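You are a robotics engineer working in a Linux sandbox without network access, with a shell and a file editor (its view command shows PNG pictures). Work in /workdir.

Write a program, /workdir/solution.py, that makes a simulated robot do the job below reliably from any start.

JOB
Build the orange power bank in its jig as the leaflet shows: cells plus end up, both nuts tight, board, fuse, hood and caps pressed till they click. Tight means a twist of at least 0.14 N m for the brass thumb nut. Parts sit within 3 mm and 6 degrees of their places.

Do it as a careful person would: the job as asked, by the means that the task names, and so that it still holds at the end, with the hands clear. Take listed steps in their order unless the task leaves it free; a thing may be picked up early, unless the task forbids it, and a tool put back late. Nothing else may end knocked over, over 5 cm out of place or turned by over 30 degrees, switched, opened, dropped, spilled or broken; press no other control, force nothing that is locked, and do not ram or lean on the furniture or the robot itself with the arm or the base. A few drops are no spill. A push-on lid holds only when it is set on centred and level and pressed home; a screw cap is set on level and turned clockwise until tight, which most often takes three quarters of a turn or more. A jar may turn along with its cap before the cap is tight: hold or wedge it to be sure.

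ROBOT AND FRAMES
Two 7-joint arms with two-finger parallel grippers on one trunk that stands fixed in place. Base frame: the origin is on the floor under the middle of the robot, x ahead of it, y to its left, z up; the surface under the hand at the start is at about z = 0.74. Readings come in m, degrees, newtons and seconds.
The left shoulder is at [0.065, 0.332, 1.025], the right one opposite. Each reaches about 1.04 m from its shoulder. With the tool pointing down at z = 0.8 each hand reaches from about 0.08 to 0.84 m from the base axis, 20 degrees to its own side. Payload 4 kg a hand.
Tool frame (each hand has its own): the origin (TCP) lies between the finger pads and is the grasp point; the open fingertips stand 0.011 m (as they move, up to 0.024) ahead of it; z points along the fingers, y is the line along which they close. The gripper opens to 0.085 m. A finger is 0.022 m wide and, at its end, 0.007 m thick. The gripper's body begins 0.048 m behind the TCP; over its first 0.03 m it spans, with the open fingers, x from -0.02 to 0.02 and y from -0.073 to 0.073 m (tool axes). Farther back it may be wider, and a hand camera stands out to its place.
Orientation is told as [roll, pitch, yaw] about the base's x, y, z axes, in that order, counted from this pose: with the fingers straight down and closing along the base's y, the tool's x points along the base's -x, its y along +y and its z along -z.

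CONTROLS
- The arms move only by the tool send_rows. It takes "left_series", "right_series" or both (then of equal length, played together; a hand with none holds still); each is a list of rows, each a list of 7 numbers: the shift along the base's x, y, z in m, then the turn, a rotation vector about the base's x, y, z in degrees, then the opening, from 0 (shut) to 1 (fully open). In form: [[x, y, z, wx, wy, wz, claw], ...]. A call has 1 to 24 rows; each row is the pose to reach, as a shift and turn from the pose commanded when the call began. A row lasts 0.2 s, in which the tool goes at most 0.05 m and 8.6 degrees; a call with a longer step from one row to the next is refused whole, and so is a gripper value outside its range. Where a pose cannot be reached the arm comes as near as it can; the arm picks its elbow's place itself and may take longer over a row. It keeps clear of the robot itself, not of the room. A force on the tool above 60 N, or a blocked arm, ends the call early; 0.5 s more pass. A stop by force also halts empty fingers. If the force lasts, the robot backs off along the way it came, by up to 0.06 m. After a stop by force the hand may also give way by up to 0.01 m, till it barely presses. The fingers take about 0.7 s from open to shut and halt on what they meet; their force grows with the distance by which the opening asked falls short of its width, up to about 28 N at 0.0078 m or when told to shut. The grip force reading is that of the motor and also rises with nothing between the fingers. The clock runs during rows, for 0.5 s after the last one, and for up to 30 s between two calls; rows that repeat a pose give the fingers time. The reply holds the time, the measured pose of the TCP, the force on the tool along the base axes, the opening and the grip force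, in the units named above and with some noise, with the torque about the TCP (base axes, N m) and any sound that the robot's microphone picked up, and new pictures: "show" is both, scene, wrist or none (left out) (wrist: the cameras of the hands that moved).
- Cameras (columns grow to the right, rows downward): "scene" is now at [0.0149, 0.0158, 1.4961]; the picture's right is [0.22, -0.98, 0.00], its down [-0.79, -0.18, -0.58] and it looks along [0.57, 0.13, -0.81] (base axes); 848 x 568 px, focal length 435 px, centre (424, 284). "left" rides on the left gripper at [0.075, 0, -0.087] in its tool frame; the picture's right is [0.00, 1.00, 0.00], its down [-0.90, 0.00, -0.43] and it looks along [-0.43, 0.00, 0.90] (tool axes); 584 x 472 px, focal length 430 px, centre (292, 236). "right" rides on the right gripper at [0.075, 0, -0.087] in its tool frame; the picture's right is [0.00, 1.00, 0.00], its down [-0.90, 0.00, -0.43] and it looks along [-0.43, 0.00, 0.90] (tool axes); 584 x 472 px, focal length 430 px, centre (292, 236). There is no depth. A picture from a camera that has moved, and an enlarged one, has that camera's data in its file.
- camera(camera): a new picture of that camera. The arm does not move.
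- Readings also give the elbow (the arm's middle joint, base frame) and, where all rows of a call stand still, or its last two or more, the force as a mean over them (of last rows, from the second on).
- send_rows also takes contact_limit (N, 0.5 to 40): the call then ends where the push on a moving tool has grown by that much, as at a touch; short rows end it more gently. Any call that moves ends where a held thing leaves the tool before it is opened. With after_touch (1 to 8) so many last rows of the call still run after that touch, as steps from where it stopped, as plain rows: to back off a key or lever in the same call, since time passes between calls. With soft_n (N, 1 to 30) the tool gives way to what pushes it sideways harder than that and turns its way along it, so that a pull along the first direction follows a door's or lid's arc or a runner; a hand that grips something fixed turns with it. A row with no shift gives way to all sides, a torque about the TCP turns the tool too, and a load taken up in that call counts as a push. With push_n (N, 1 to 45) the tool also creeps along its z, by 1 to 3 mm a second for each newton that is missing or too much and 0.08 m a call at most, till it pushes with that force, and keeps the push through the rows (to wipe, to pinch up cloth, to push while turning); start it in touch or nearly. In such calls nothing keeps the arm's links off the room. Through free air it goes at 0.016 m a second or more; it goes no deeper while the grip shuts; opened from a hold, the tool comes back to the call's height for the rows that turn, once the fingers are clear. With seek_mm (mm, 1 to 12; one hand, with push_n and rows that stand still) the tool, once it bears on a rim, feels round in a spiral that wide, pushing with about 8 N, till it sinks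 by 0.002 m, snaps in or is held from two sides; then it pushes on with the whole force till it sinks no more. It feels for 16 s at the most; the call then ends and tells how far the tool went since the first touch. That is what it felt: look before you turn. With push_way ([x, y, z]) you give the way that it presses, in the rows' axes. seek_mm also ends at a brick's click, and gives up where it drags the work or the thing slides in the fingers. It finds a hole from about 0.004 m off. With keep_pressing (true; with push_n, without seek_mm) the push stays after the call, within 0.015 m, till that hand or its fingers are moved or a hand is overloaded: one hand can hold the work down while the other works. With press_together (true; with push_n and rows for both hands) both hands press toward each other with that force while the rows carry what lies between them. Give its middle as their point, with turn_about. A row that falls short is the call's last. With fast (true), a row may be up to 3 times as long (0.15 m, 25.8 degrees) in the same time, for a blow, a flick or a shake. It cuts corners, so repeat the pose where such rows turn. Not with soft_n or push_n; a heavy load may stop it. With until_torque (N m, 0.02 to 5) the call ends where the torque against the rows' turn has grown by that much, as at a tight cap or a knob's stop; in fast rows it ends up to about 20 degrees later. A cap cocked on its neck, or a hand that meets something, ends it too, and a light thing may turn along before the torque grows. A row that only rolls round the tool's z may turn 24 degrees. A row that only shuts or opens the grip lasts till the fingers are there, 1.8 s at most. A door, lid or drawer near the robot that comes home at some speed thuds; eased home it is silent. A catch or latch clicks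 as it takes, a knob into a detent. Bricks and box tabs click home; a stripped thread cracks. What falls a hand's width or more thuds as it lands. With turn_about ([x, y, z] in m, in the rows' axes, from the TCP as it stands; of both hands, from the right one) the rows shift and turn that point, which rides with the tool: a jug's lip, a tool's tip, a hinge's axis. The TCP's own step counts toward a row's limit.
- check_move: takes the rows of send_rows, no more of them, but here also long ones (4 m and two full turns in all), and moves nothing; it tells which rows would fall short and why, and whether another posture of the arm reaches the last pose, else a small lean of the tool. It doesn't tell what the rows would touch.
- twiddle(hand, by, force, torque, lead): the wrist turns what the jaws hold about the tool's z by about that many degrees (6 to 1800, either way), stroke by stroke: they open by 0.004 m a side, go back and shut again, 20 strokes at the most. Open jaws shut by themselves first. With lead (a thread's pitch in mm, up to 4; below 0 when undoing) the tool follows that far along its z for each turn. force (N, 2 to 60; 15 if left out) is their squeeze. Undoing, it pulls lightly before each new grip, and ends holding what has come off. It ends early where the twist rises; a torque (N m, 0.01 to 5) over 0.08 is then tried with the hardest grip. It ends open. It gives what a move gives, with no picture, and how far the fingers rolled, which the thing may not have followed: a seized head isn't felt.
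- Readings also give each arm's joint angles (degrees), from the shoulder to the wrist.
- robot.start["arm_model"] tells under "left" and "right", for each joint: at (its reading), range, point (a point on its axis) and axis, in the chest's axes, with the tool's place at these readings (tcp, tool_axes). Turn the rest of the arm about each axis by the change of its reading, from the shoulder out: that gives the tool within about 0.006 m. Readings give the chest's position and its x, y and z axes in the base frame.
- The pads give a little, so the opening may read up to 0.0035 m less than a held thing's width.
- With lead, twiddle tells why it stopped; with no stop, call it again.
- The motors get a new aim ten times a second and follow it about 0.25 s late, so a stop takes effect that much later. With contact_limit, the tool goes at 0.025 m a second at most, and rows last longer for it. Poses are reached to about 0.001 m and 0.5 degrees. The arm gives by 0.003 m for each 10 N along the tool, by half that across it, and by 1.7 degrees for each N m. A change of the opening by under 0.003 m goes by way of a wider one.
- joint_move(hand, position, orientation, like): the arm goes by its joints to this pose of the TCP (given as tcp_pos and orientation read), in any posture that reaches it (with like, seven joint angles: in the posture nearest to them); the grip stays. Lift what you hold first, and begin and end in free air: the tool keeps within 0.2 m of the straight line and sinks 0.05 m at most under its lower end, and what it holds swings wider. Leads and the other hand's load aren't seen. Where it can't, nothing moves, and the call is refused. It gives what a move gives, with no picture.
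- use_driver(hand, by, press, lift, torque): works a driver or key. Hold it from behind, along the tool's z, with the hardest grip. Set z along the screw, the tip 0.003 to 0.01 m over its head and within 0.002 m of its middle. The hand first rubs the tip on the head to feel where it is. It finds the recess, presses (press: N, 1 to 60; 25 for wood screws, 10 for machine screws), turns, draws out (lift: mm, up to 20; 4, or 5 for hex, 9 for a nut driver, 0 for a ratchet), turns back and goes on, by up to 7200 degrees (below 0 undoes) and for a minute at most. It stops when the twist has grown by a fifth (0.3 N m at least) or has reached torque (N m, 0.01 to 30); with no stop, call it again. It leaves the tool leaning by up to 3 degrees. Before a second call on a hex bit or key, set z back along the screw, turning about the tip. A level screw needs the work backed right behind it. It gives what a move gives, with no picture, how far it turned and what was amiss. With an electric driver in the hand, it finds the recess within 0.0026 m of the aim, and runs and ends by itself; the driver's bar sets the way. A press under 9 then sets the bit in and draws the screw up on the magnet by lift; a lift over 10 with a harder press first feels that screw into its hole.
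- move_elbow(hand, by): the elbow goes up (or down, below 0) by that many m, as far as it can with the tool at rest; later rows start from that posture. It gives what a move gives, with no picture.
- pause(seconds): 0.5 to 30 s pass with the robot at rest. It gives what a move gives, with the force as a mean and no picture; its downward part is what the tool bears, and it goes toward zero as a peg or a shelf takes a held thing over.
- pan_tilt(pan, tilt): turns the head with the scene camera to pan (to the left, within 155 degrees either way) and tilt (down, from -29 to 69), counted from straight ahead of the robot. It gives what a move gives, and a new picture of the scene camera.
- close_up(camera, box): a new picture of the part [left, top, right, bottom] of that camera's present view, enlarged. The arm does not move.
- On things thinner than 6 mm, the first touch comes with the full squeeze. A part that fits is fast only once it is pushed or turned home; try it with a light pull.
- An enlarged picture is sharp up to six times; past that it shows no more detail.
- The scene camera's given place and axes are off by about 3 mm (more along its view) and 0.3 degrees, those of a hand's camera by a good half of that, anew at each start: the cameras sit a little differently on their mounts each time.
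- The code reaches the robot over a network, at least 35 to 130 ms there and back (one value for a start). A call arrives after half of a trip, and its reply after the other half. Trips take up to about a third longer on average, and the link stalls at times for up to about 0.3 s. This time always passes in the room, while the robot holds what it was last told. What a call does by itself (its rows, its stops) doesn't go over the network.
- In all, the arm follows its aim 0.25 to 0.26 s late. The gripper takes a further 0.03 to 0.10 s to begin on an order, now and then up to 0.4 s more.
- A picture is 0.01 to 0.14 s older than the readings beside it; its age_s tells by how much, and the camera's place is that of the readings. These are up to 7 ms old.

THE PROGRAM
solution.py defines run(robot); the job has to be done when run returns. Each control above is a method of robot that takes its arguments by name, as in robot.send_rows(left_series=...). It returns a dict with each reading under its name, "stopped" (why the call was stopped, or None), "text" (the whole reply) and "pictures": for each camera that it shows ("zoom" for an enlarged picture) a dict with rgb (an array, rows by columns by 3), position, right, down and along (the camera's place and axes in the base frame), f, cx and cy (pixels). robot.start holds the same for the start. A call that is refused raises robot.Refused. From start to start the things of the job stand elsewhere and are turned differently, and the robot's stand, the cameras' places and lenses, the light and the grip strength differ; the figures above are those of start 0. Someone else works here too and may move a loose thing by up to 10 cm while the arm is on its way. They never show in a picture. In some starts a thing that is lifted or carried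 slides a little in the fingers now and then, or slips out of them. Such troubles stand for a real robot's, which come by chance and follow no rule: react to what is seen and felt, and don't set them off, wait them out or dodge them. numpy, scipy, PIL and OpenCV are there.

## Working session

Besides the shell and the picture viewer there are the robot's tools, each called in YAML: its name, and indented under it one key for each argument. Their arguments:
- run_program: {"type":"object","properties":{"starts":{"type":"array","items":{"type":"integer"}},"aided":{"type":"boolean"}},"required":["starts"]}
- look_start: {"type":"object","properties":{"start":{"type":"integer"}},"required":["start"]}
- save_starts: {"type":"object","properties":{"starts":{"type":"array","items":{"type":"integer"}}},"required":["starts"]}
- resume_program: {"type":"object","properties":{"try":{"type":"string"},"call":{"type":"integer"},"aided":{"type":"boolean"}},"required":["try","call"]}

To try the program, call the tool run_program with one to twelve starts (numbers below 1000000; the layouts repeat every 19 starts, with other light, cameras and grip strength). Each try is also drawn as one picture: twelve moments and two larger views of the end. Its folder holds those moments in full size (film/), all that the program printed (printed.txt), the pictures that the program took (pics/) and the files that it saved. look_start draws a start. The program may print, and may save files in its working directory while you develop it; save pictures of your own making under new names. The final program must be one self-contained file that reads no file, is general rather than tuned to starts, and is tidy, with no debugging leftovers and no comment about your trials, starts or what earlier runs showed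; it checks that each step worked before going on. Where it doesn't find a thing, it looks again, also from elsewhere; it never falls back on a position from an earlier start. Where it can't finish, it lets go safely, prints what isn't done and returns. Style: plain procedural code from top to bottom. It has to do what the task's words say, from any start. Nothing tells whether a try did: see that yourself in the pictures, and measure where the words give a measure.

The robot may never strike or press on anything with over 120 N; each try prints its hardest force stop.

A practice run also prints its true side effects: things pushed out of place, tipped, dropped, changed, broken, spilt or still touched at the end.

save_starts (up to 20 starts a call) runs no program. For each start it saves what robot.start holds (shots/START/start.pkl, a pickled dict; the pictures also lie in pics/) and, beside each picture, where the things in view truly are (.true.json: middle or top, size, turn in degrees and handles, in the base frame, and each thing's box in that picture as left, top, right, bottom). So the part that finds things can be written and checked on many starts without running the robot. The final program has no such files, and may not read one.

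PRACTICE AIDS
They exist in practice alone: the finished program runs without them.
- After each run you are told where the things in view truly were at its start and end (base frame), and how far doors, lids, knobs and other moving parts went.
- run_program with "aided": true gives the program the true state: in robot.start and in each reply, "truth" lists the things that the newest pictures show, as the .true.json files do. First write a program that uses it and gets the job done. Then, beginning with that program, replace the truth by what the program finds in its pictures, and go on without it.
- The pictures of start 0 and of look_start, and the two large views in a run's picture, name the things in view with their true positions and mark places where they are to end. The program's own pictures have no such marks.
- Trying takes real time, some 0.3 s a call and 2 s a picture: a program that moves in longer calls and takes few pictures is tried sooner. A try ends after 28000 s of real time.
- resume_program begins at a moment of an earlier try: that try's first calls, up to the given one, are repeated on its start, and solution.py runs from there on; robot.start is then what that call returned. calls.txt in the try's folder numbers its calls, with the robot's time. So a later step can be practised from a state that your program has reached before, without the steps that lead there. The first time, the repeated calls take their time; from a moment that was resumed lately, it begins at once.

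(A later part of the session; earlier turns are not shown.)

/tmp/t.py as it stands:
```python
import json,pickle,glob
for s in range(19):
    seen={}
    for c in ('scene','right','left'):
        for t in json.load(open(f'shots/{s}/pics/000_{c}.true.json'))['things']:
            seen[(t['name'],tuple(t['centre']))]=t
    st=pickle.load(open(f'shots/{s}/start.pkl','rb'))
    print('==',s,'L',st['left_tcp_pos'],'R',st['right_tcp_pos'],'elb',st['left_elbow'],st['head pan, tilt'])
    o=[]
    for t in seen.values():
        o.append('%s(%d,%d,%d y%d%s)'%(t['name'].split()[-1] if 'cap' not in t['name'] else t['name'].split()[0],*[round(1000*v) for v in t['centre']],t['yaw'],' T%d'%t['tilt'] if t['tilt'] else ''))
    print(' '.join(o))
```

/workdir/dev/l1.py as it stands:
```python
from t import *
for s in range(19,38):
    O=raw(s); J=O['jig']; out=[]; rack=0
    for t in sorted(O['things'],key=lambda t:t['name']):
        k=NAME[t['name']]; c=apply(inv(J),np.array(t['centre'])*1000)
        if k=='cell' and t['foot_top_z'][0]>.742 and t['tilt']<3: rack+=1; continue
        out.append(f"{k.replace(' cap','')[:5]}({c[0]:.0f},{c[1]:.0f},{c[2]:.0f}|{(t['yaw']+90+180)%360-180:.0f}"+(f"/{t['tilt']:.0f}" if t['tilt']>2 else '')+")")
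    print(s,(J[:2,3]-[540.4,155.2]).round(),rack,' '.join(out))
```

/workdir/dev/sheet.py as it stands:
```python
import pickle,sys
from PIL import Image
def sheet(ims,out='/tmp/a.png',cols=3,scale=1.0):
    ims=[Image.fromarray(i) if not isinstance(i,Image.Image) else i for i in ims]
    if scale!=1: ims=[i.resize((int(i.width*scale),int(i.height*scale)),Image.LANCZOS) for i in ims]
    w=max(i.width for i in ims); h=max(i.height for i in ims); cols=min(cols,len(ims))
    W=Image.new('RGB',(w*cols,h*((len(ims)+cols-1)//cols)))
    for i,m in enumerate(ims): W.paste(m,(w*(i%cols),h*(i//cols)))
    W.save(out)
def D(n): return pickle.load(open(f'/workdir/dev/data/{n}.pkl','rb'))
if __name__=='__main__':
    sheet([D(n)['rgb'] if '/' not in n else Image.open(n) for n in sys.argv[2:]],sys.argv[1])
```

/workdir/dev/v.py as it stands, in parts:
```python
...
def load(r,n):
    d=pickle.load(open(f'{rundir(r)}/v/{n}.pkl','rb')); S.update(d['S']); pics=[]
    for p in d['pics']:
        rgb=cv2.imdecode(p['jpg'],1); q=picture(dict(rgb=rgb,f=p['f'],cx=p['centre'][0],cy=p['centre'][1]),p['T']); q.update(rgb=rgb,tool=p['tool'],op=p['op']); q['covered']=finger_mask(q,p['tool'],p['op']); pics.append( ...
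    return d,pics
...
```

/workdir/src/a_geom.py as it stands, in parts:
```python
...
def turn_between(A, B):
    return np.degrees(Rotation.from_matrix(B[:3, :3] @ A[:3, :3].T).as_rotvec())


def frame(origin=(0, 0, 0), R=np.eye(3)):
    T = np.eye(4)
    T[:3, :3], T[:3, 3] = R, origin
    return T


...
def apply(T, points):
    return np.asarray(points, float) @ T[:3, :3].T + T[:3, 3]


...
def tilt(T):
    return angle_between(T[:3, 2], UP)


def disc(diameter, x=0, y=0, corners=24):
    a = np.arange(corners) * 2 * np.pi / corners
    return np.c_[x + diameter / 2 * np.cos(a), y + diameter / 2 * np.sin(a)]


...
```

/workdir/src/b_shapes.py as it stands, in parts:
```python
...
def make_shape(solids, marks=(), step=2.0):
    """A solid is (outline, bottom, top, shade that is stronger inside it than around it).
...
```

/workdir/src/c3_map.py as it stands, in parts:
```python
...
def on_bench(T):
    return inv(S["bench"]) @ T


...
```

```bash
cd /workdir; cat src/h_handle.py src/i_job.py src/z_dev.py
```

```text
from g_survey import *  #dev
# ---------------------------------------------------------------- picking up, handing over, putting down

def feel(hand, T, limit):
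    """Goes slowly to the pose, unless it touches something first. Returns how far it fell short."""
    move(hand, T, step=2.5, contact_limit=limit)
    return norm((tcp(hand) - T)[:3, 3])


def backed_off(T, by):
    return T @ frame([0, 0, -by])


def close_on(hand, kind, T, grip):
    """Shuts the fingers on the part at T and tells whether they hold it."""
    move(hand, grip=0)
    if not -3.8 < opening(hand) - grip["width"] < 2.5:
        move(hand, grip=grip["opening"])
        return False
    G = grip["tool"]
    error = (inv(G) @ inv(T) @ tcp(hand))[:3, 3] * (1, 0, 1)
    S["held"][hand] = dict(kind=kind, offset=inv(G @ frame(error)), width=grip["width"], lay=T)
    return True


def let_go(hand, width):
    held = S["held"].pop(hand)
    move(hand, grip=width)
    return held


def pick(hand, thing, grip):
    kind, shape = thing["kind"], SHAPES[thing["kind"]]
    planned = thing["T"] @ grip["tool"]
    S["failed grips"].append(planned)
    thing["tries"] = thing.get("tries", 0) + 1
    dev_print("pick", hand, kind, f"cost {grip['cost']:.1f} lean {angle_between(planned[:3, 2], -UP):.0f} open {grip['opening']:.0f}")  #dev
    park(OTHER[hand])
    travel(hand, shifted(backed_off(planned, 55), 20 * UP), grip["opening"] + 25)
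    pic = look(hand, middle_of(thing), shape["size"] + 30)
    T = levelled(kind, fit(shape, thing["T"], thing.pop("pics") + [pic], (2, 1.5, 1, 0.7), (1, 1, 1, 2, 2, 2))[0])
    share = fit(shape, T, [pic], [1.2], STILL)[1]
    dev_show("hover", kind, T, [pic], f"{share:.2f}")  #dev
    if share < 0.18:
        raise Mishap(f"the {kind} is no longer where it was")
    tool = T @ grip["tool"]
    upward = unit(UP - tool[:3, 1] * tool[2, 1])
    lowest = apply(tool, gripper(grip["width"], grip["opening"])[0])[:, 2].min()
    above = shifted(tool, upward * (apply(T, shape["corners"])[:, 2].max() + 8 - lowest))
    move(hand, shifted(above, 15 * UP), above, grip=grip["opening"])
    align(hand, above, 0.7)
    short = feel(hand, tool, 5)
    if 0.8 < short < 2.5:
        short = feel(hand, tool, 4)
    dev_print("  short", (tcp(hand) - tool)[:3, 3])  #dev
    if short > 2.5 or not close_on(hand, kind, T, grip):
        move(hand, above)
        S["places to check"].append(middle_of(thing))
        raise Mishap(f"the fingers did not get hold of the {kind}")
    forget(thing)
    if feel(hand, shifted(tcp(hand), 20 * UP), 14) > 5:
        let_go(hand, grip["opening"])
        S["places to check"].append(middle_of(thing))
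        raise Mishap(f"the {kind} does not come free")
    S["failed grips"].pop()


def measure_held(hand, other_hand=None):
    """Finds how the part sits between the fingers: it may have shifted or turned on the pads."""
    held = S["held"][hand]
    shape = SHAPES[held["kind"]]
    X = apply(tcp(hand) @ held["offset"], shape["middle"])
    pics = [look(each, X, shape["size"] + 20) for each in (hand, other_hand) if each]
    tool, pads = tcp(hand), frame([0, 0, fingertip(held["width"]) - 4])
    guess = tool @ held["offset"]
    starts = [tool @ pads @ frame([x, 0, 0], turn([0, angle, 0])) @ inv(pads) @ held["offset"]
              for x, angle in ((0, 0), (0, -12), (0, 12), (-4, 0), (4, 0))]
    spread = (3, 0.3, 2 if other_hand else 0.6, 0.7, 8, 0.7)
    fits = [fit(shape, T, pics, (3, 2, 1.5, 1, 0.7, 0.5), spread, guess, tool[:3, :3]) for T in starts]
    T, share = fits[np.argmax([share + 0.03 * (i == 0) for i, (_, share) in enumerate(fits)])]
    dev_show("held", held["kind"], T, pics, f"{share:.2f} " + str((apply(inv(tool) @ T, shape["middle"]) - apply(held["offset"], shape["middle"])).round(1)) + str((turn_between(guess, T) @ tool[:3, :3]).round(1)))  #dev
    if share > 0.15:
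        held["offset"] = inv(tool) @ T


def hand_over(plan, seat):
    """The right hand holds the part up, and the left hand takes it by its top."""
    held, take = S["held"]["right"], plan["take"]
    travel("right", plan["meeting"] @ inv(held["offset"]))
    try:
        travel("left", backed_off(tcp("right") @ held["offset"] @ take["tool"], 70), take["width"] + 25)
        measure_held("right", "left")
        tool = tcp("right") @ held["offset"] @ take["tool"]
        move("left", backed_off(tool, 25), grip=take["width"] + 10)
        align("left", backed_off(tool, 25))
        if 0.8 < feel("left", tool, 4) < 3:
            feel("left", tool, 4)
        dev_print("  handover", (inv(tool) @ tcp("left"))[:3, 3])  #dev
        if norm((tcp("left") - tool)[:3, 3]) > 2.5 or not close_on("left", held["kind"], tcp("right") @ held["offset"], take):
            raise Mishap(f"the left hand could not take the {held['kind']}")
        S["held"]["left"]["lay"] = seat
        let_go("right", held["width"] + 12)
    finally:
        for hand in sorted(OTHER, key=lambda hand: hand in S["held"]):
            move(hand, backed_off(tcp(hand), 60))
    park("right")


def put_down(hand):
    """Sets what the hand holds on a clear place of the bench."""
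    held = S["held"][hand]
    kind, G, spot = held["kind"], inv(held["offset"]), free_spot(held["kind"])
    poses = [S["bench"] @ resting(kind, turn(yaw * UP) @ held["lay"][:3, :3], *spot) for yaw in range(0, 360, 30)]
    P = min(poses, key=lambda P: effort(hand, P @ G))
    park(OTHER[hand])
    travel(hand, shifted(P @ G, 25 * UP))
    feel(hand, shifted(P @ G, -6 * UP), 3)
    let_go(hand, held["width"] + 16)
    S["things"].append(dict(kind=kind, T=P, score=1, fixed=False))
    move(hand, shifted(tcp(hand), 50 * UP))


def move_aside(thing):
    """Carries a thing to a clear place with the hand that gets at it best; False if neither does."""
    maps = obstacle_maps(thing)
    options = [(grip, hand) for hand in OTHER for grip in grips(hand, thing["kind"], [thing["T"]], maps)]
    if options:
        grip, hand = min(options, key=lambda option: option[0]["cost"])
        pick(hand, thing, grip)
        S["failed grips"].append(thing["T"] @ grip["tool"])
        put_down(hand)
    return bool(options)


def lies_on(other, thing):
    corners, p = SHAPES[thing["kind"]]["corners"], apply(inv(thing["T"]), middle_of(other))
    inside = (p > corners.min(0) - (2, 2, 0)).all() and (p < corners.max(0) + (2, 2, 20)).all()
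    return inside and middle_of(other)[2] > apply(thing["T"], [*p[:2], 2])[2] and other is not thing


def fetch(kind, seat):
    """Brings a part of this kind into the left hand, gripped so that it can be fitted."""
    for _ in range(6):
        thing = locate(kind)
        riders = [other for other in loose() if kind not in SMALL and lies_on(other, thing)]
        if riders and (not inspect(riders[0]) or not lies_on(riders[0], thing) or move_aside(riders[0])):
            continue
        maps = obstacle_maps(thing)
        direct = grips("left", kind, [thing["T"], shifted(seat, -0.5 * UP)], maps)
        cost = direct[0]["cost"] if direct else np.inf
        plan = plan_handover(thing, seat, maps) if cost > 5 else None
        dev_print("plan", kind, f"direct {cost:.1f}", plan and f"handover {plan['cost']:.1f}")  #dev
        if plan and (plan["cost"] < cost + 1 or cost > 7):
            pick("right", thing, plan["give"])
            return hand_over(plan, seat)
        if cost < 7:
            return pick("left", thing, direct[0])
        if not move_aside(thing):
            others = [other for other in loose() if other is not thing]
            nearest = min(others, key=lambda other: cdist(corners_of(other), corners_of(thing)).min(), default=None)
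            if nearest is None or cdist(corners_of(nearest), corners_of(thing)).min() > 60:
                raise Mishap(f"there is no room to grip the {kind}")
            if inspect(nearest):
                move_aside(nearest)
    raise Mishap(f"the {kind} could not be gripped for fitting")

from h_handle import *  #dev
# ---------------------------------------------------------------- fitting the parts

# The leaflet's steps: each part, and where in the jig its bottom is when the fingers let go of it.
STEPS = ([("cell", (*p, 28)) for p in POCKETS] + [("spacer", (0, 0, 62)), ("plate", (0, 0, 73))]
         + [("nut", (*p, 80)) for p in STUDS] + [("board", (0, 0, 83)), ("fuse", (0, 11, 89.5)), ("hood", (0, 0, 42))]
         + [("black cap", (*p, 105.5)) for p in PORTS] + [("blue cap", (0, -8, 105.5))])
# How far above that height a part first meets something if it is off its place, and how far it sinks afterwards.
ENTRY = {"cell": 20, "spacer": 20.5, "plate": 9.5, "nut": 2.5, "board": 5.5, "fuse": 4.5, "hood": 60,
         "black cap": 4, "blue cap": 4}
SINKS = {"cell": 20, "nut": 5.4}
# The parts that click, and the spot on each where a finger may press.
CLICKS = {"board": (0, 11, 6.5), "fuse": (0, 0, 11.5), "hood": (0, 12, 63), "black cap": (0, 0, 8), "blue cap": (0, 0, 7.5)}
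PROBES = [(0, 0), (1, 0), (-1, 0), (0, 0.9), (0, -0.9), (2, 0), (-2, 0), (1.2, 1), (-1.2, -1), (1.2, -1), (-1.2, 1)]


def push_home(kind, tool, start, insist):
    """Lowers the part from the start height. Returns whether it went home, and the height reached."""
    align("left", shifted(tool, start * UP), 0.45)
    if start > 30:
        feel("left", shifted(tool, 9 * UP), 5)
        feel("left", frame([*tool[:2, 3], tcp("left")[2, 3]], tool[:3, :3]), 5)
    S["clicked"] = False
    for limit in (4, 11, 19) if kind in CLICKS else (4, 9):
        feel("left", shifted(tool, -UP * (0 if kind == "cell" else 2.5 + 0.3 * limit)), limit)
        height = (tcp("left") - tool)[2, 3]
        dev_print(f"  push {limit}", (tcp("left") - tool)[:3, 3], S["reply"]["left_force"], S["clicked"])  #dev
        if S["clicked"] if kind in CLICKS else height < min(ENTRY[kind] / 2, 2):
            return True, height
        if height > ENTRY[kind] - 0.7 and not insist:
            break
    return kind in CLICKS and height < 0.8, height


def insert(seat):
    """Puts the held part on its seat, feeling round if it lands on a rim. Returns the opening to let go with."""
    held, maps = S["held"]["left"], obstacle_maps()
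    kind, entry = held["kind"], ENTRY[held["kind"]]
    P, _ = fitting_pose(held, [seat @ spin for spin in symmetries(kind)], maps)
    travel("left", shifted(P @ inv(held["offset"]), (entry + 20) * UP))
    for probes in (PROBES[:1], PROBES):
        measure_held("left")
        P, release = fitting_pose(held, [P], maps)
        tool, start = P @ inv(held["offset"]), entry + 3.5
        sideways = np.c_[np.cross(tool[:3, 1], UP), tool[:3, 1]]
        move("left", shifted(tool, (entry + 20) * UP), shifted(tool, (entry + 6) * UP))
        for i, probe in enumerate(probes):
            home, height = push_home(kind, shifted(tool, sideways @ probe), start, insist=len(probes) > 1 and i == 0)
            if home:
                return release
            start = min(height + 2.5, entry + 6)
            move("left", shifted(tcp("left"), 2.5 * UP))
        if entry + 0.7 < height < entry + 5:
            held["offset"] = inv(tool) @ shifted(P, (entry - height) * UP)
        move("left", shifted(tcp("left"), (entry + 20 - height) * UP))
    raise Mishap(f"the {kind} does not go onto its place")


def press(kind, seat):
    """Presses on a part with the shut fingers until it clicks."""
    tools = [seat @ frame(CLICKS[kind]) @ spun(angle) @ frame([0, 0, fingertip(0)], DOWN) for angle in (0, 180)]
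    tool = min(tools, key=lambda T: effort("left", T))
    travel("left", shifted(tool, 25 * UP), 0)
    align("left", shifted(tool, 12 * UP))
    for limit in (8, 16, 26):
        if not S["clicked"]:
            feel("left", shifted(tool, -UP * (2 + 0.3 * limit)), limit)
    move("left", shifted(tool, 25 * UP))


def tighten(seat):
    """Runs the nut down in strokes that keep the fingers off the pegs beside it, then twists it tight."""
    def tool(angle, stroke):
        return seat @ spun(angle) @ frame([0, 0, max(1.4 - 0.23 * stroke, -1.5) + fingertip(19.6)], DOWN)

    def roll_to(T, **options):
        return move("left", tcp("left"), tcp("left") @ spun(turn_between(tcp("left"), T) @ tcp("left")[:3, 2]), **options)

    middle = min((0, 180), key=lambda angle: strain("left", tool(angle - 42, 0)) + strain("left", tool(angle + 42, 0)))
    travel("left", shifted(tool(middle + 42, 0), 20 * UP), 26)
    align("left", shifted(tool(middle + 42, 0), 16 * UP))
    if feel("left", tool(middle + 42, 0), 5) > 3:
        raise Mishap("the fingers do not get round the nut")
    checks = 0
    for stroke in range(1, 45):
        resists = roll_to(tool(middle - 42, stroke), grip=0, until_torque=0.1)
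        if opening("left") < 16:
            raise Mishap("the nut has left the stud")
        check = resists or stroke > 28
        roll_to(tool(middle + (20 if check else 42), stroke), grip=26)
        move("left", tool(middle + (20 if check else 42), stroke))
        if check:
            checks += stroke > 24
            reply = note(S["robot"].twiddle(hand="left", by=45, force=28, torque=0.2 if checks < 4 else 0.16, lead=0.8))
            dev_print("  twiddle at stroke", stroke, bool(resists))  #dev
            if "rose to the torque" in reply["text"]:
                return
            roll_to(tool(middle + 42, stroke), grip=26)
            move("left", tool(middle + 42, stroke))
    raise Mishap("the nut does not get tight")


def sits_right(kind, P):
    """Looks whether the part is at the pose where it is to end."""
    shape = SHAPES[kind]
    X = apply(P, [0, 0, shape["corners"][:, 2].max()])
    pics = [look_at("left", X, 210, shape["size"] + 20)]
    T, share = fit(shape, P, pics, (2.5, 1.5, 1, 0.7), (2, 2, 1, 3, 3, 3))
    dev_show("seated", kind, T, pics, f"{share:.2f} {(T - P)[:3, 3].round(1)} {turn_between(P, T).round(1)}")  #dev
    return share > 0.2 and norm(apply(T @ inv(P), X) - X) < 2.8


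def fit_part(kind, place):
    seat = S["bench"] @ frame(place)
    fetch(kind, seat)
    let_go("left", insert(seat))
    move("left", shifted(tcp("left"), 30 * UP))
    part = dict(kind=kind, T=seat, score=1, fixed=False)
    S["things"].append(part)
    if kind == "nut":
        tighten(seat)
        move("left", shifted(tcp("left"), 30 * UP))
    if kind in CLICKS and not S["clicked"]:
        press(kind, seat)
    part["T"] = shifted(seat, -SINKS.get(kind, 0) * UP)
    if not (S["clicked"] if kind in CLICKS else sits_right(kind, part["T"])):
        raise Mishap(f"the {kind} is not home")
    part["fixed"] = True


def attempt(step, *arguments):
    """Runs a step and tells whether it went through."""
    try:
        step(*arguments)
        return True
    except (Mishap, S["robot"].Refused) as trouble:
        print(f"Trouble: {trouble}.")
        return False


def empty_hands():
    for hand in list(S["held"]):
        put_down(hand)


def start_up():
    swing("right", PARKED["right"])
    move("left", frame([330, 270, 1030], tcp("left")[:3, :3]))
    swing("left", PARKED["left"])
    find_jig()
    sweep()


def run(robot):
    robot = dev_start(robot)  #dev
    S.update({"robot": robot, "reply": robot.start, "grip": dict(left=OPEN, right=OPEN), "held": {}, "mount": {},
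              "clicked": False, "things": [], "sweeps": 0, "mistaken": [], "places to check": [], "failed grips": []})
    steps = list(STEPS)
    if dev_resume(steps) or attempt(start_up):  #dev
#fin    if attempt(start_up):
        failures = 0
        while steps and failures < 8:
            dev_checkpoint(steps)  #dev
            if attempt(empty_hands) and attempt(fit_part, *steps[0]):
                steps, failures, S["failed grips"] = steps[1:], 0, []
            else:
                failures += 1
    for step, *arguments in ([empty_hands], [park, "right"], [park, "left"]) if S["things"] else ():
        attempt(step, *arguments)
    print("Not done: " + ", ".join(kind for kind, _ in steps) + "." if steps else "The power bank is built.")
    dev_end()  #dev


# ================================================================ development helpers
import os, pickle, time, sys
cv2.setNumThreads(1)
np.set_printoptions(precision=1, suppress=True, linewidth=200)
DEV = dict(n=0, calls=0, log=None)
RESUME = None
STOP_AFTER = None


class Counting:
    def __init__(self, robot): self._r = robot
    def __getattr__(self, name):
        a = getattr(self._r, name)
        if name in ("start", "Refused"): return a
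        def call(**kw):
            r = a(**kw); DEV["calls"] += 1; return r
        return call


def dev_start(robot):
    DEV.update(t0=time.time(), log=open("log.txt", "w"))
    os.makedirs("v", exist_ok=True)
    g = globals(); p = print
    def both(*a):
        p(f"[{S['reply']['time_s']:.0f}s]", *a); dev_print("!!", *a)
    g["print"] = both
    return Counting(robot)


def dev_print(*a):
    DEV["log"].write(f"{S['reply']['time_s']:.0f} #{DEV['calls']} " + " ".join(str(x) for x in a) + "\n"); DEV["log"].flush()


def dev_note(reply):
    extra = [l for l in reply["text"].split("\n") if not l.startswith(("time_s", "left_", "right_", "chest", "head pan")) and "joints allow" not in l and "changed by as much" not in l and "torque grew" not in l]
    if extra: dev_print("  >", " | ".join(extra)[:300])


def dev_pic(hand, shot, pic):
    pic["jpg"] = cv2.imencode(".png", shot["rgb"])[1]; pic["tool"] = tcp(hand); pic["op"] = opening(hand)


def dev_pack(pics):
    return [{k: v for k, v in p.items() if k not in ("log", "masks", "covered")} for p in pics]


def dev_state():
    st = {k: v for k, v in S.items() if k not in ("robot", "reply", "dbg")}
    st["things"] = [{k: v for k, v in t.items() if k != "pics"} for t in S["things"]]
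    st["reply"] = {k: v for k, v in S["reply"].items() if k != "pictures"}
    return st


def dev_show(what, kind, T, pics, text):
    DEV["n"] += 1
    L = on_bench(T)
    dev_print(f"  {what} v{DEV['n']}", kind, text, apply(L, SHAPES[kind]["middle"]), f"yaw {heading(L[:, 0]):.1f} tilt {tilt(L):.1f}")
    pickle.dump(dict(what=what, items=[(kind, T)], pics=dev_pack(pics), S=dev_state()), open(f"v/{DEV['n']}.pkl", "wb"))


def dev_stock(pics):
    DEV["n"] += 1
    dev_print(f"stock v{DEV['n']}", "; ".join(f"{t['kind']} {apply(inv(S['bench']), middle_of(t)).round().astype(int)} {t['score']:.2f}" for t in loose() if t["kind"] != "cell"), "missing", {k: missing(k) for k in SHAPES if missing(k)})
    pickle.dump(dict(what="stock", items=[(t["kind"], t["T"]) for t in S["things"]], pics=dev_pack(pics), S=dev_state()), open(f"v/{DEV['n']}.pkl", "wb"))
    S["dbg"] = []


def dev_checkpoint(steps):
    dev_print("==== step", len(STEPS) - len(steps), steps[0][0], f"cpu {time.process_time():.0f}")
    pickle.dump((dev_state(), len(steps)), open(f"v/cp{DEV['calls']}.pkl", "wb"))
    if STOP_AFTER is not None and len(STEPS) - len(steps) > STOP_AFTER:
        raise SystemExit


def dev_resume(steps):
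    if RESUME:
        st, n = pickle.load(open(RESUME, "rb")); st.pop("reply"); S.update(st); del steps[:len(steps) - n]
        DEV["calls"] = int(RESUME.split("cp")[-1][:-4])
    return bool(RESUME)


def dev_end():
    dev_print(f"end real {time.time() - DEV['t0']:.0f} cpu {time.process_time():.0f}")
```

View /workdir/start0/pics/000_scene.png

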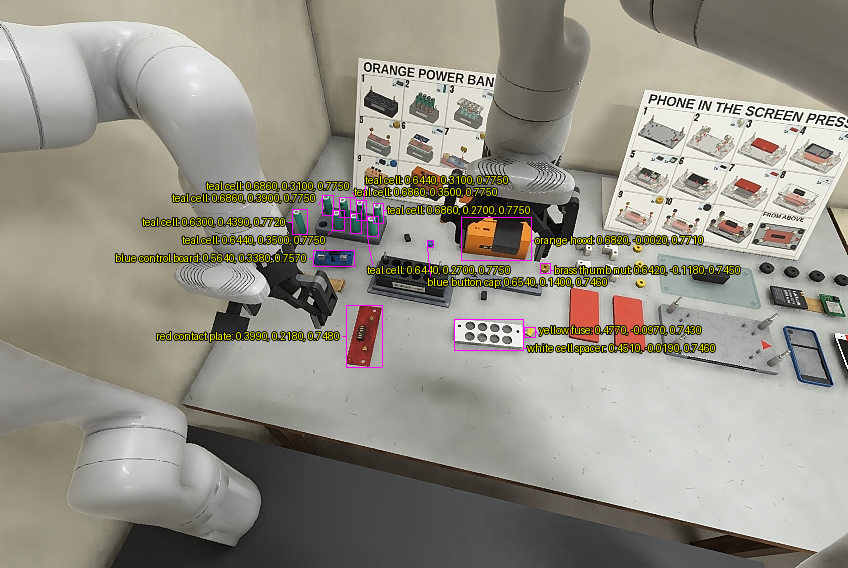

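```bash
cd /workdir/dev; python l1.py | cut -c1-330 | head -40; cat v.py; grep -a "nut" /workdir/runs/027_start38/log.txt | grep -a "inspect\|hover\|held\|seated" | head -30
```

```text
19 [0. 0.] 7 blue(15,114,6|28) board(-183,24,17|11) nut(30,198,5|172) nut(273,102,5|-80) hood(157,142,31|4) plate(-63,-141,8|-85) cell(-284,90,32|-112) space(174,-89,6|6) fuse(252,-63,3|70/90)
20 [50. 50.] 7 blue(105,73,6|-81) board(-166,32,17|-5) nut(117,115,5|-56) nut(-46,148,5|-41) hood(231,101,31|-12) plate(30,-120,8|55) cell(-139,-116,32|14) space(185,-81,6|-1) fuse(233,-21,3|-14/90)
21 [50. 50.] 8 blue(44,99,6|-130) board(-112,-97,8|-7) nut(-6,138,5|-37) nut(-61,63,5|22) hood(155,135,31|-176) plate(61,-130,8|156) space(232,-74,6|4) fuse(342,-83,3|139/90)
22 [0. 0.] 8 blue(84,83,6|-134) board(-189,38,17|-5) nut(-11,114,5|-146) nut(215,-38,5|-92) hood(182,131,31|-105) plate(-43,-182,8|131) space(217,-113,6|-2) fuse(258,127,3|-96/90)
23 [0. 0.] 8 blue(-44,73,6|130) board(-189,24,17|-1) nut(46,123,5|105) nut(171,16,5|10) hood(193,143,31|167) plate(-9,-153,8|-150) space(181,-77,6|33) fuse(290,-59,3|-77/90)
24 [50.  0.] 8 blue(48,93,6|51) board(-154,37,16|7/10) nut(145,-5,5|154) nut(0,138,5|34) hood(176,96,31|0) plate(-153,-158,8|15) space(110,-133,6|35) fuse(303,-49,3|141/90)
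25 [0. 0.] 8 black(113,16,6|40) blue(28,84,6|102) board(-184,30,17|3) nut(-23,96,5|105) nut(172,199,5|57) hood(135,115,31|-164) plate(-241,-60,15|154/20) space(176,-134,6|-19) fuse(221,-49,3|160/90)
26 [ 50. 100.] 7 blue(326,19,14|108) board(-171,39,17|3) nut(-33,95,5|155) nut(93,76,5|-130) hood(104,153,31|12) plate(-119,-183,8|83) cell(-278,5,32|151) space(90,-157,6|28) fuse(18,56,3|16/90)
27 [0. 0.] 8 blue(99,32,7|95/90) board(-237,11,14|0/18) nut(294,49,5|-95) nut(307,98,5|23) hood(201,135,31|-105) plate(-9,-142,8|-12) space(214,-98,6|23) fuse(173,-13,3|31/90)
28 [  0. 100.] 8 blue(283,-17,6|-77) board(-234,8,14|3/17) nut(207,140,5|-19) nut(292,120,5|113) hood(103,135,31|88) plate(-13,-140,8|105) space(180,-110,6|11) fuse(15,87,3|-22/90)
29 [0. 0.] 7 blue(136,-43,6|-116) board(-170,32,17|1) nut(-64,179,5|119) nut(262,202,5|-67) hood(123,154,31|-33) plate(-158,-129,8|-171) cell(-279,29,32|-160) space(70,-131,6|35) fuse(-23,90,3|123/90)
30 [0. 0.] 8 blue(130,113,6|117) board(-183,45,17|6) nut(80,156,5|-103) nut(52,64,5|-20) hood(245,162,31|-13) plate(-228,-76,14|72/13) space(190,-40,6|2) fuse(218,-78,3|-19/90)
31 [0. 0.] 7 blue(281,-10,6|46) board(-195,34,17|6) nut(-28,112,5|37) nut(166,195,5|-113) hood(53,145,31|75) plate(-39,-161,8|121) cell(-295,-4,32|141) space(176,-133,6|-9) fuse(227,-54,3|123/90)
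32 [0. 0.] 8 black(64,-77,6|14) blue(-34,114,6|165) board(-234,42,15|-4/9) nut(-99,201,5|-102) nut(-74,92,5|-23) hood(61,145,31|78) plate(-44,-152,8|167) space(200,-35,6|14) fuse(162,-31,11|83/21)
33 [50.  0.] 7 black(234,-116,13|-106) blue(-43,114,6|-29) board(-241,10,14|0/18) nut(-8,179,5|127) nut(149,5,5|-102) hood(213,153,31|-137) plate(-161,-174,8|101) cell(-257,81,32|44) space(196,-127,6|0) fuse(295,-1,3|-153/90)
34 [0. 0.] 8 blue(134,-25,6|-145) board(-223,33,16|16/10) nut(48,121,5|-65) nut(101,187,5|84) hood(242,129,31|175) plate(-39,-231,8|-1) space(91,-114,6|-9) fuse(-21,91,3|-53/90)
35 [50. 50.] 8 blue(157,-103,6|-75) board(-167,32,17|0) nut(-17,104,5|115) nut(58,176,5|27) hood(168,115,31|-167) plate(-170,-78,14|-132/5) space(88,-161,6|-6) fuse(-74,80,3|85/90)
36 [0. 0.] 8 blue(115,-0,6|-81) board(-237,19,15|-6/8) nut(49,94,5|-60) nut(-19,151,5|-158) hood(238,108,31|-2) plate(-183,-163,8|-59) space(72,-150,6|25) fuse(130,-47,3|-104/90)
37 [0. 0.] 8 blue(283,5,6|169) board(-209,30,17|4) nut(49,124,5|-16) nut(-60,88,5|-154) hood(206,133,31|-130) plate(-134,-210,8|-157) space(122,-99,6|19) fuse(181,-207,3|-146/90)
import sys,pickle,glob; sys.path[:0]=['/workdir/src','/workdir/dev']
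from t import *
from i_job import *
def rundir(r):
    return r if '/' in r else sorted(glob.glob(f'/workdir/runs/*_start{r}' if '_' not in r else f'/workdir/runs/{r.replace("_","_start")}'))[-1]
def load(r,n):
    d=pickle.load(open(f'{rundir(r)}/v/{n}.pkl','rb')); S.update(d['S']); pics=[]
    for p in d['pics']:
        rgb=cv2.imdecode(p['jpg'],1); q=picture(dict(rgb=rgb,f=p['f'],cx=p['centre'][0],cy=p['centre'][1]),p['T']); q.update(rgb=rgb,tool=p['tool'],op=p['op']); q['covered']=finger_mask(q,p['tool'],p['op']); pics.append(q)
    return d,pics
if __name__=='__main__':
    ims=[]; a=sys.argv[1:]; raw_='raw' in a; a=[x for x in a if x!='raw']
    for x in a:
        r,ns=x.split(':')
        for n in ns.split(','):
            d,pics=load(r,n); ims+=[draw(p,[] if raw_ else d['items'],txt=f'{r} v{n} {d["what"]}') for p in pics]
    cols=4 if len(ims)>6 else 3 if len(ims)>4 else 2 if len(ims) in(2,4) else 3
    sheet(ims,cols=cols,scale=.66 if len(ims)>6 else .8 if len(ims)>2 else 1)
631 #410   inspect v42 nut 0.59 [272.7 101.3   4.7] yaw 90.9 tilt 3.3
641 #415   hover v43 nut 0.66 [272.8 101.2   5. ] yaw 90.9 tilt 0.0
655 #425   held v44 nut 0.52 [-0.1  0.   0.1][ 0.  -8.9 -0. ] [-57.2   9.5 106.5] yaw 135.0 tilt 8.9
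870 #546   seated v45 nut 0.68 [-0.6  0.1 -0.2] [-0.7  0.9 -0.2] [-57.1   8.4  79.4] yaw -0.2 tilt 1.2
880 #555   inspect v46 nut 0.59 [ 30.3 197.9   5.4] yaw 90.8 tilt 6.3
900 #561   hover v47 nut 0.61 [ 30.3 197.9   6. ] yaw 91.0 tilt 5.9
923 #577   inspect v48 nut 0.54 [ 21.6 200.    5.2] yaw 95.5 tilt 3.5
937 #583   hover v49 nut 0.78 [ 21.7 200.    5. ] yaw 95.3 tilt 0.0
953 #593   held v50 nut 0.60 [ 0.7 -0.1  0.2][-0.1  0.1 -0. ] [ 56.7   9.5 108.2] yaw 150.2 tilt 0.5
1483 #799   inspect v51 nut 0.53 [57.   8.4 80.1] yaw 90.2 tilt 2.3
1490 #803   hover v52 nut 0.69 [57.   8.4 80.2] yaw 90.3 tilt 1.9
1501 #812   held v53 nut 0.47 [ 1.7 -0.1  0.2][ 0.   3.9 -0. ] [ 58.5   7.8 107.6] yaw 89.8 tilt 3.9
1507 #819   held v54 nut 0.51 [-1.4 -0.1  0.1][0.  3.6 0. ] [ 56.5  10.6 107.7] yaw 89.9 tilt 4.0
1748 #1001   inspect v59 nut 0.30 [425.6 221.2   0.9] yaw 91.1 tilt 29.8
1763 #1007   hover v60 nut 0.23 [425.  221.3   9.4] yaw 91.1 tilt 29.9
1808 #1027   inspect v61 nut 0.10 [ 129.8 -131.7    4.8] yaw 12.5 tilt 67.5
1838 #1047   inspect v63 nut 0.11 [ 129.1 -132.3    2.8] yaw 90.7 tilt 18.9
```

```bash
cd /workdir/dev; cat x1.py; cat t2.py; cat par.sh; free -m; df -h /workdir | tail -1; du -sh /workdir/runs
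```

```text
import sys,pickle; sys.path[:0]=['/workdir/src','/workdir/dev']
from i_job import *
import e_move
np.set_printoptions(precision=2,suppress=True,linewidth=200)
def dn(r):
    extra=[l for l in r["text"].split("\n") if not l.startswith(("time_s","left_","right_","chest","head pan","stops so")) and "joints allow" not in l and "torque grew" not in l]
    if extra: print("  >"," | ".join(extra)[:200])
e_move.dev_note=dn
def run(robot):
    st,n=pickle.load(open('/workdir/runs/027_start38/v/cp401.pkl','rb')); S.update(st); S.update(robot=robot,reply=robot.start,held={}); S['grip']['left']=26
    seat=S['bench']@frame([-57,9,80])
    def tool(a,z=-1.5,x=0): return seat@spun(180+a)@frame([x,0,z+fingertip(19.6)],DOWN)
    def roll_to(T,**o): return move("left",tcp("left"),tcp("left")@spun(turn_between(tcp("left"),T)@tcp("left")[:3,2]),**o)
    def ready(a,z=-1.5,x=0): roll_to(tool(a),grip=26); align('left',tool(a,z,x))
    def yaw():
        r=robot.close_up(camera='left',box=[200,200,400,362]); return [t['yaw'] for t in r['truth'] if 'nut' in t['name'] and abs(t['centre'][1]-.212)<.01]
    def rolls(tq,step,n,g=0):
        z=tcp('left')[:3,2]; a0=heading(-tcp('left')[:,0]); r=note(robot.send_rows(left_series=[[0,0,0,*map(float,z*step*i),g/85] for i in range(1,n+1)],until_torque=tq)); return f"{a0-heading(-tcp('left')[:,0]):.0f}"+('S' if r['stopped'] else '')+f"/{r['left_ft_torque'][2]:.2f}"
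    print(S['reply']['left_orientation'],S['reply']['left_joint angles'],S['reply']['left_elbow'],S['reply']['left_grasp_force'],opening('left'),yaw())
    move('left',grip=26); move('left',shifted(tcp('left'),120*UP)); swing('left',shifted(tool(-42),120*UP)); move('left',shifted(tool(-42),20*UP)); align('left',shifted(tool(-42),20*UP)); move('left',tool(-42))
    for a in (-42,42,-42,42,-42,42):
        ready(a); print(a,S['reply']['left_joint angles'],S['reply']['left_elbow'])
    for z in (-1.5,-4.3):
      for step,n in ((3,16),(12,6)):
        out=[]
        for tq in (.12,.15,.18,.21,.25):
            ready(35,z); move('left',grip=0); out.append(f'{tq}:'+rolls(tq,step,n))
        print('z',z,'step',step,out,S['reply']['left_grasp_force'],yaw())
    for force,tq in ((15,.16),(15,.2),(60,.16),(60,.2),(8,.16),(8,.2)):
        ready(20,-4); print('tw',force,tq); note(robot.twiddle(hand='left',by=45,force=force,torque=tq,lead=.8)); print(yaw())
from t import *
ims=[]
for s in map(int,sys.argv[1:]):
    t0=time.time(); O=raw(s); S['bench']=J=O['jig']; L=pickle.load(open(f'sv/cal{s}.pkl','rb'))[0]; pics=[mkw(O[f'sweep{i}'],L) for i in range(6)]; S['dbg']=[]
    S['things']=[dict(kind='jig',T=J,fixed=True)]; S['mistaken']=[]; S['ground']=bench_colour(pics); take_stock(pics); known=S['things']
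    out=[]
    for t in O['things']:
        k,T=tpose(t); c=[x for x in known if x['kind']==k]
        if not c: out.append(f'{k} MISSING'); continue
        x=min(c,key=lambda x:norm(middle_of(x)-np.array(t['centre'])*1000)); d=norm(middle_of(x)-np.array(t['centre'])*1000); dy=(heading(x['T'][:,0])-t['yaw']+180)%360-180
        if k in('fuse','black cap'): dy=(dy+90)%180-90
        if k in ROUND: dy=0
        if d>4 or abs(dy)>6 or abs(tilt(x['T'])-t['tilt'])>8: out.append(f'{k} d={d:.0f} dyaw={dy:.0f} tilt {tilt(x["T"]):.0f}/{t["tilt"]}')
    acc=lambda T:any(T is x['T'] for x in known)
    lo=[f'{k}:{a:.2f}/{m:.2f}' for k,T,a,m in S['dbg'] if acc(T) and a<.35]; hi=[f'{k}:{a:.2f}/{m:.2f}' for k,T,a,m in S['dbg'] if not acc(T) and a>.25 and k in SMALL and not any(norm(middle_of(x)-apply(T,SHAPES[k]['middle']))<11 for x in known)]
    print(s,len(known),f'{time.time()-t0:.0f}s',out,'LO',lo,'HI',hi,flush=True)
    pickle.dump(known,open(f'sv/known{s}.pkl','wb'))
ims=[draw(p,[(x['kind'],x['T']) for x in known]) for p in pics]
for im,p in zip(ims,pics): im[...,1][p['covered']]+=40
sheet(ims)
export OMP_NUM_THREADS=1 OPENBLAS_NUM_THREADS=1; (python $1 19 21 23 25 27 29 31 33 35 37 > /tmp/o1 2>&1 & python $1 20 22 24 26 28 30 32 34 36 >/tmp/o2 2>&1; wait); sort -s -n -k1,1 /tmp/o1 /tmp/o2 | tr -d "'"
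               total        used        free      shared  buff/cache   available
Mem:            3987         330        3388          13         491        3657
Swap:              0           0           0
/dev/vda        252G  2.5G   79G   4% /
989M	/workdir/runs
```

```bash
cd /workdir/dev; python v.py 38:44,46,47,50,53 raw; cat t.py | head -40
```

```text
import sys,pickle,glob,time; sys.path[:0]=['/workdir/src','/workdir/dev']
from d_find import *
from sheet import sheet
np.set_printoptions(precision=2,suppress=True,linewidth=200)
def mk(p,fix=np.eye(4)):
    rgb=p['rgb'] if p['rgb'].ndim==3 else cv2.imdecode(p['rgb'],1)
    R=Rotation.from_matrix(np.c_[p['right'],p['down'],p['along']]).as_matrix()
    return dict(rgb=rgb,log=cv2.GaussianBlur(np.log(rgb+np.float32(12)),(0,0),.8),T=frame(np.array(p['position'])*1000,R)@fix,f=p['f'],centre=np.array([p['cx'],p['cy']]),covered=np.zeros(rgb.shape[:2],bool),tcp=p.get('tcp'),op=p.get('op'),truth=p.get('truth'))
def raw(s): return pickle.load(open(sorted(glob.glob(f'/workdir/runs/*_start{s}/survey.pkl'))[-1],'rb'))
def draw(pic,items,reach=None,txt=None,s=1):
    im=cv2.resize(pic['rgb'] if 'rgb' in pic else np.uint8(np.clip(np.exp(pic['log'])-12,0,255)),None,fx=s,fy=s,interpolation=cv2.INTER_CUBIC).copy()
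    for k,T in items:
        e=find_edges(SHAPES[k],T,pic,reach or 1)
        if not e: continue
        for u in project(pic,e['X']): cv2.circle(im,tuple(np.int32((u*s-.5)*16)),14,(255,0,255),-1,cv2.LINE_AA,4)
        if reach:
            for u,w in zip(e['uv'],e['weight']/e['length']):
                if w>.3: cv2.circle(im,tuple(np.int32((u*s-.5)*16)),12,(0,255,0),-1,cv2.LINE_AA,4)
    if txt: cv2.putText(im,txt,(5,30),0,1,(255,255,0),2)
    return im
NAME={'teal cell':'cell','white cell spacer':'spacer','red contact plate':'plate','brass thumb nut':'nut','blue control board':'board','yellow fuse':'fuse','orange hood':'hood','blue button cap':'blue cap','black dust cap':'black cap'}
def tpose(t):
    k=NAME[t['name']]; R=turn(UP*t['yaw'])@turn([90 if t['tilt']>60 else 0,0,0]); return k,frame(np.array(t['centre'])*1000-R@SHAPES[k]['middle'],R)
def mkw(p,fix=np.eye(4)):
    q=mk(p,fix); q['covered']=finger_mask(q,q['tcp'],q['op']); return qTraceback (most recent call last):
  File "/workdir/dev/v.py", line 16, in <module>
    d,pics=load(r,n); ims+=[draw(p,[] if raw_ else d['items'],txt=f'{r} v{n} {d["what"]}') for p in pics]
           ~~~~^^^^^
  File "/workdir/dev/v.py", line 7, in load
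    d=pickle.load(open(f'{rundir(r)}/v/{n}.pkl','rb')); S.update(d['S']); pics=[]
                  ~~~~^^^^^^^^^^^^^^^^^^^^^^^^^^^^^^^
FileNotFoundError: [Errno 2] No such file or directory: '/workdir/runs/029_start38/v/44.pkl'
```

View /tmp/a.png

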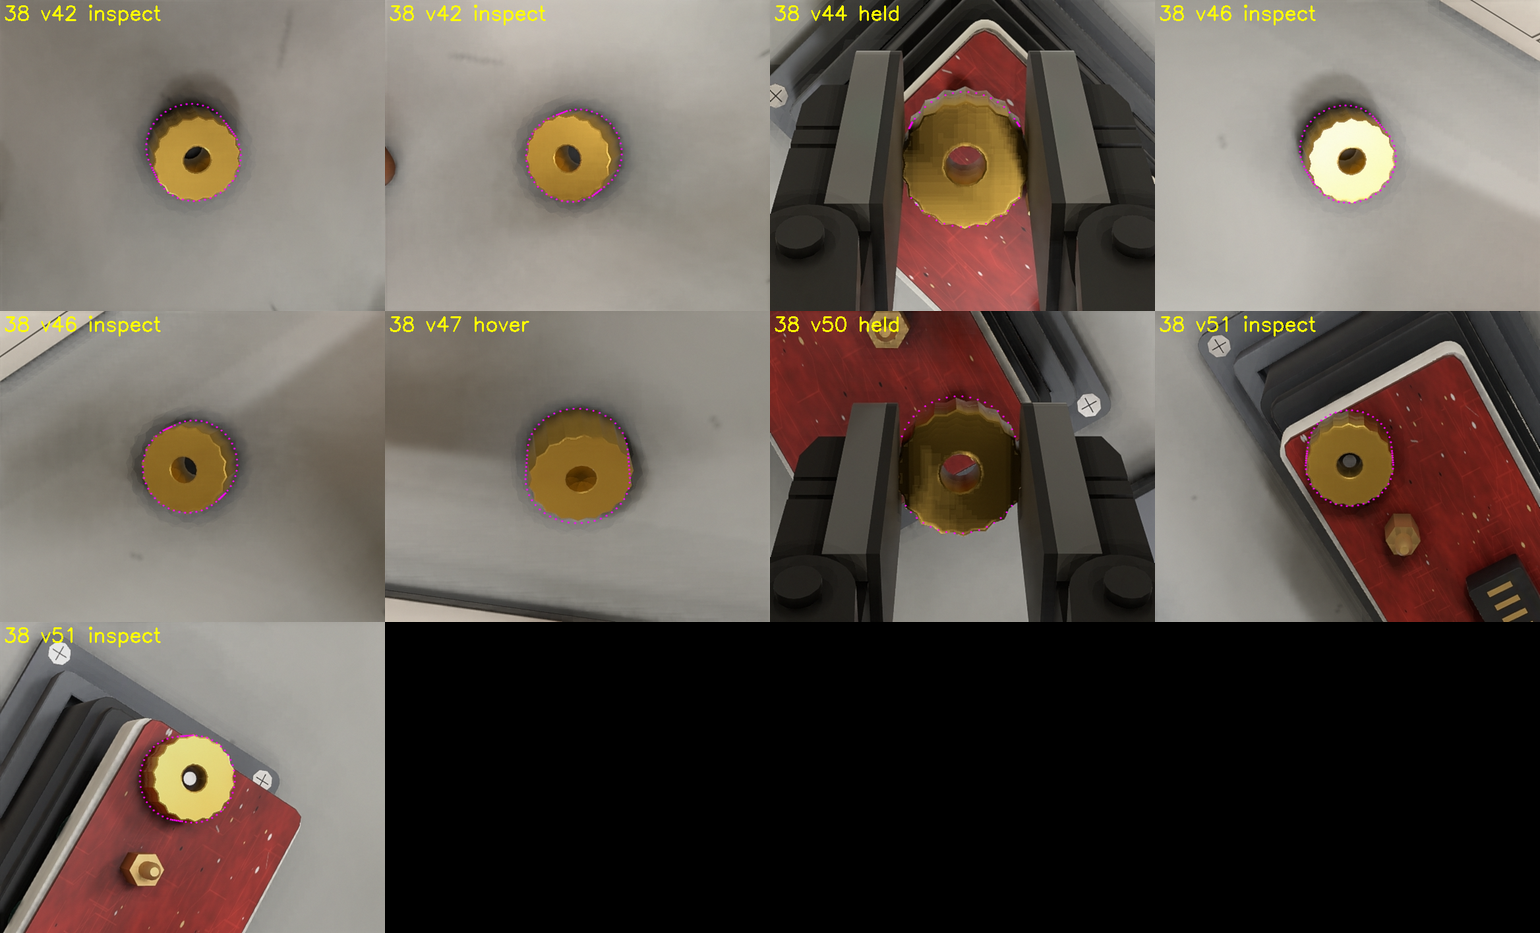

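```bash
cd /workdir/dev; cat > t8.py <<'EOF'
from v import *
for dia in (None,6.2,6.6,7.0):
  for sp in (8,3):
    sh=make_shape([(disc(19.6),0,10,"yellow")],[(disc(dia),10,"any")] if dia else [],step=1.5)
    out=[]
    for n in (42,43,46,47,48,49,44,50):
        d,pics=load('027_38',n); T=d['items'][0][1]; mid=apply(T,sh['middle']); T=frame(mid-5*UP)
        if d['what']=='held':
            tool=pics[0]['tool']; T=tool@S['held']['left']['offset']; T0=T
            T,s=fit(sh,T,pics,(3,2,1.5,1,.7,.5),(3,.3,.6,.7,sp,.7),T,tool[:3,:3]); out.append(f"H{s:.2f} t{(turn_between(T0,T)@tool[:3,:3])[1]:.1f} x{(apply(inv(tool)@T,sh['middle'])-apply(inv(tool)@T0,sh['middle']))[0]:.1f}")
        else:
            T,s=fit(sh,T,pics,(2,1.5,1,.7),(8,8,8,sp,sp,20) if len(pics)>1 else (1,1,1,2,2,2)); out.append(f"{s:.2f} t{tilt(T):.1f} z{apply(on_bench(T),sh['middle'])[2]:.1f}")
    print(dia,sp,' | '.join(out))
EOF
python t8.py
```

```text
None 8 0.71 t1.3 z4.7 | 0.70 t2.0 z4.6 | 0.74 t4.7 z5.4 | 0.62 t0.5 z5.2 | 0.66 t2.9 z5.1 | 0.74 t0.9 z4.7 | H0.52 t-8.9 x-0.1 | H0.60 t0.1 x0.7
None 3 0.69 t0.6 z4.7 | 0.70 t2.0 z4.6 | 0.72 t1.5 z5.3 | 0.62 t0.5 z5.2 | 0.65 t0.6 z5.1 | 0.74 t0.9 z4.7 | H0.31 t-2.1 x-0.1 | H0.46 t-2.5 x0.2
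6.2 8 0.75 t1.3 z4.8 | 0.74 t1.7 z4.5 | 0.76 t2.3 z5.4 | 0.68 t0.6 z5.2 | 0.71 t2.0 z5.2 | 0.78 t0.7 z4.8 | H0.48 t-13.3 x-1.5 | H0.55 t-9.5 x-0.3
6.2 3 0.75 t0.7 z4.8 | 0.74 t1.7 z4.5 | 0.76 t1.4 z5.4 | 0.68 t0.6 z5.2 | 0.70 t0.6 z5.3 | 0.78 t0.7 z4.8 | H0.45 t-2.0 x-0.3 | H0.50 t-2.0 x0.2
6.6 8 0.71 t1.9 z4.6 | 0.70 t2.0 z4.5 | 0.72 t3.9 z5.3 | 0.63 t0.8 z5.2 | 0.67 t3.5 z5.0 | 0.77 t0.7 z4.7 | H0.54 t1.5 x0.2 | H0.63 t1.1 x0.7
6.6 3 0.70 t0.7 z4.7 | 0.70 t2.0 z4.5 | 0.72 t1.9 z5.3 | 0.63 t0.8 z5.2 | 0.66 t0.8 z5.1 | 0.77 t0.7 z4.7 | H0.44 t-1.7 x-0.2 | H0.52 t-2.1 x0.3
7.0 8 0.64 t1.4 z4.6 | 0.65 t2.0 z4.5 | 0.68 t5.4 z5.3 | 0.57 t0.9 z5.2 | 0.62 t3.5 z5.0 | 0.71 t0.9 z4.7 | H0.50 t2.3 x0.6 | H0.58 t1.5 x0.7
7.0 3 0.63 t0.4 z4.6 | 0.65 t2.0 z4.5 | 0.65 t1.9 z5.3 | 0.57 t0.9 z5.2 | 0.60 t0.6 z5.1 | 0.71 t0.9 z4.7 | H0.46 t-1.7 x-0.0 | H0.52 t-1.2 x0.3
```

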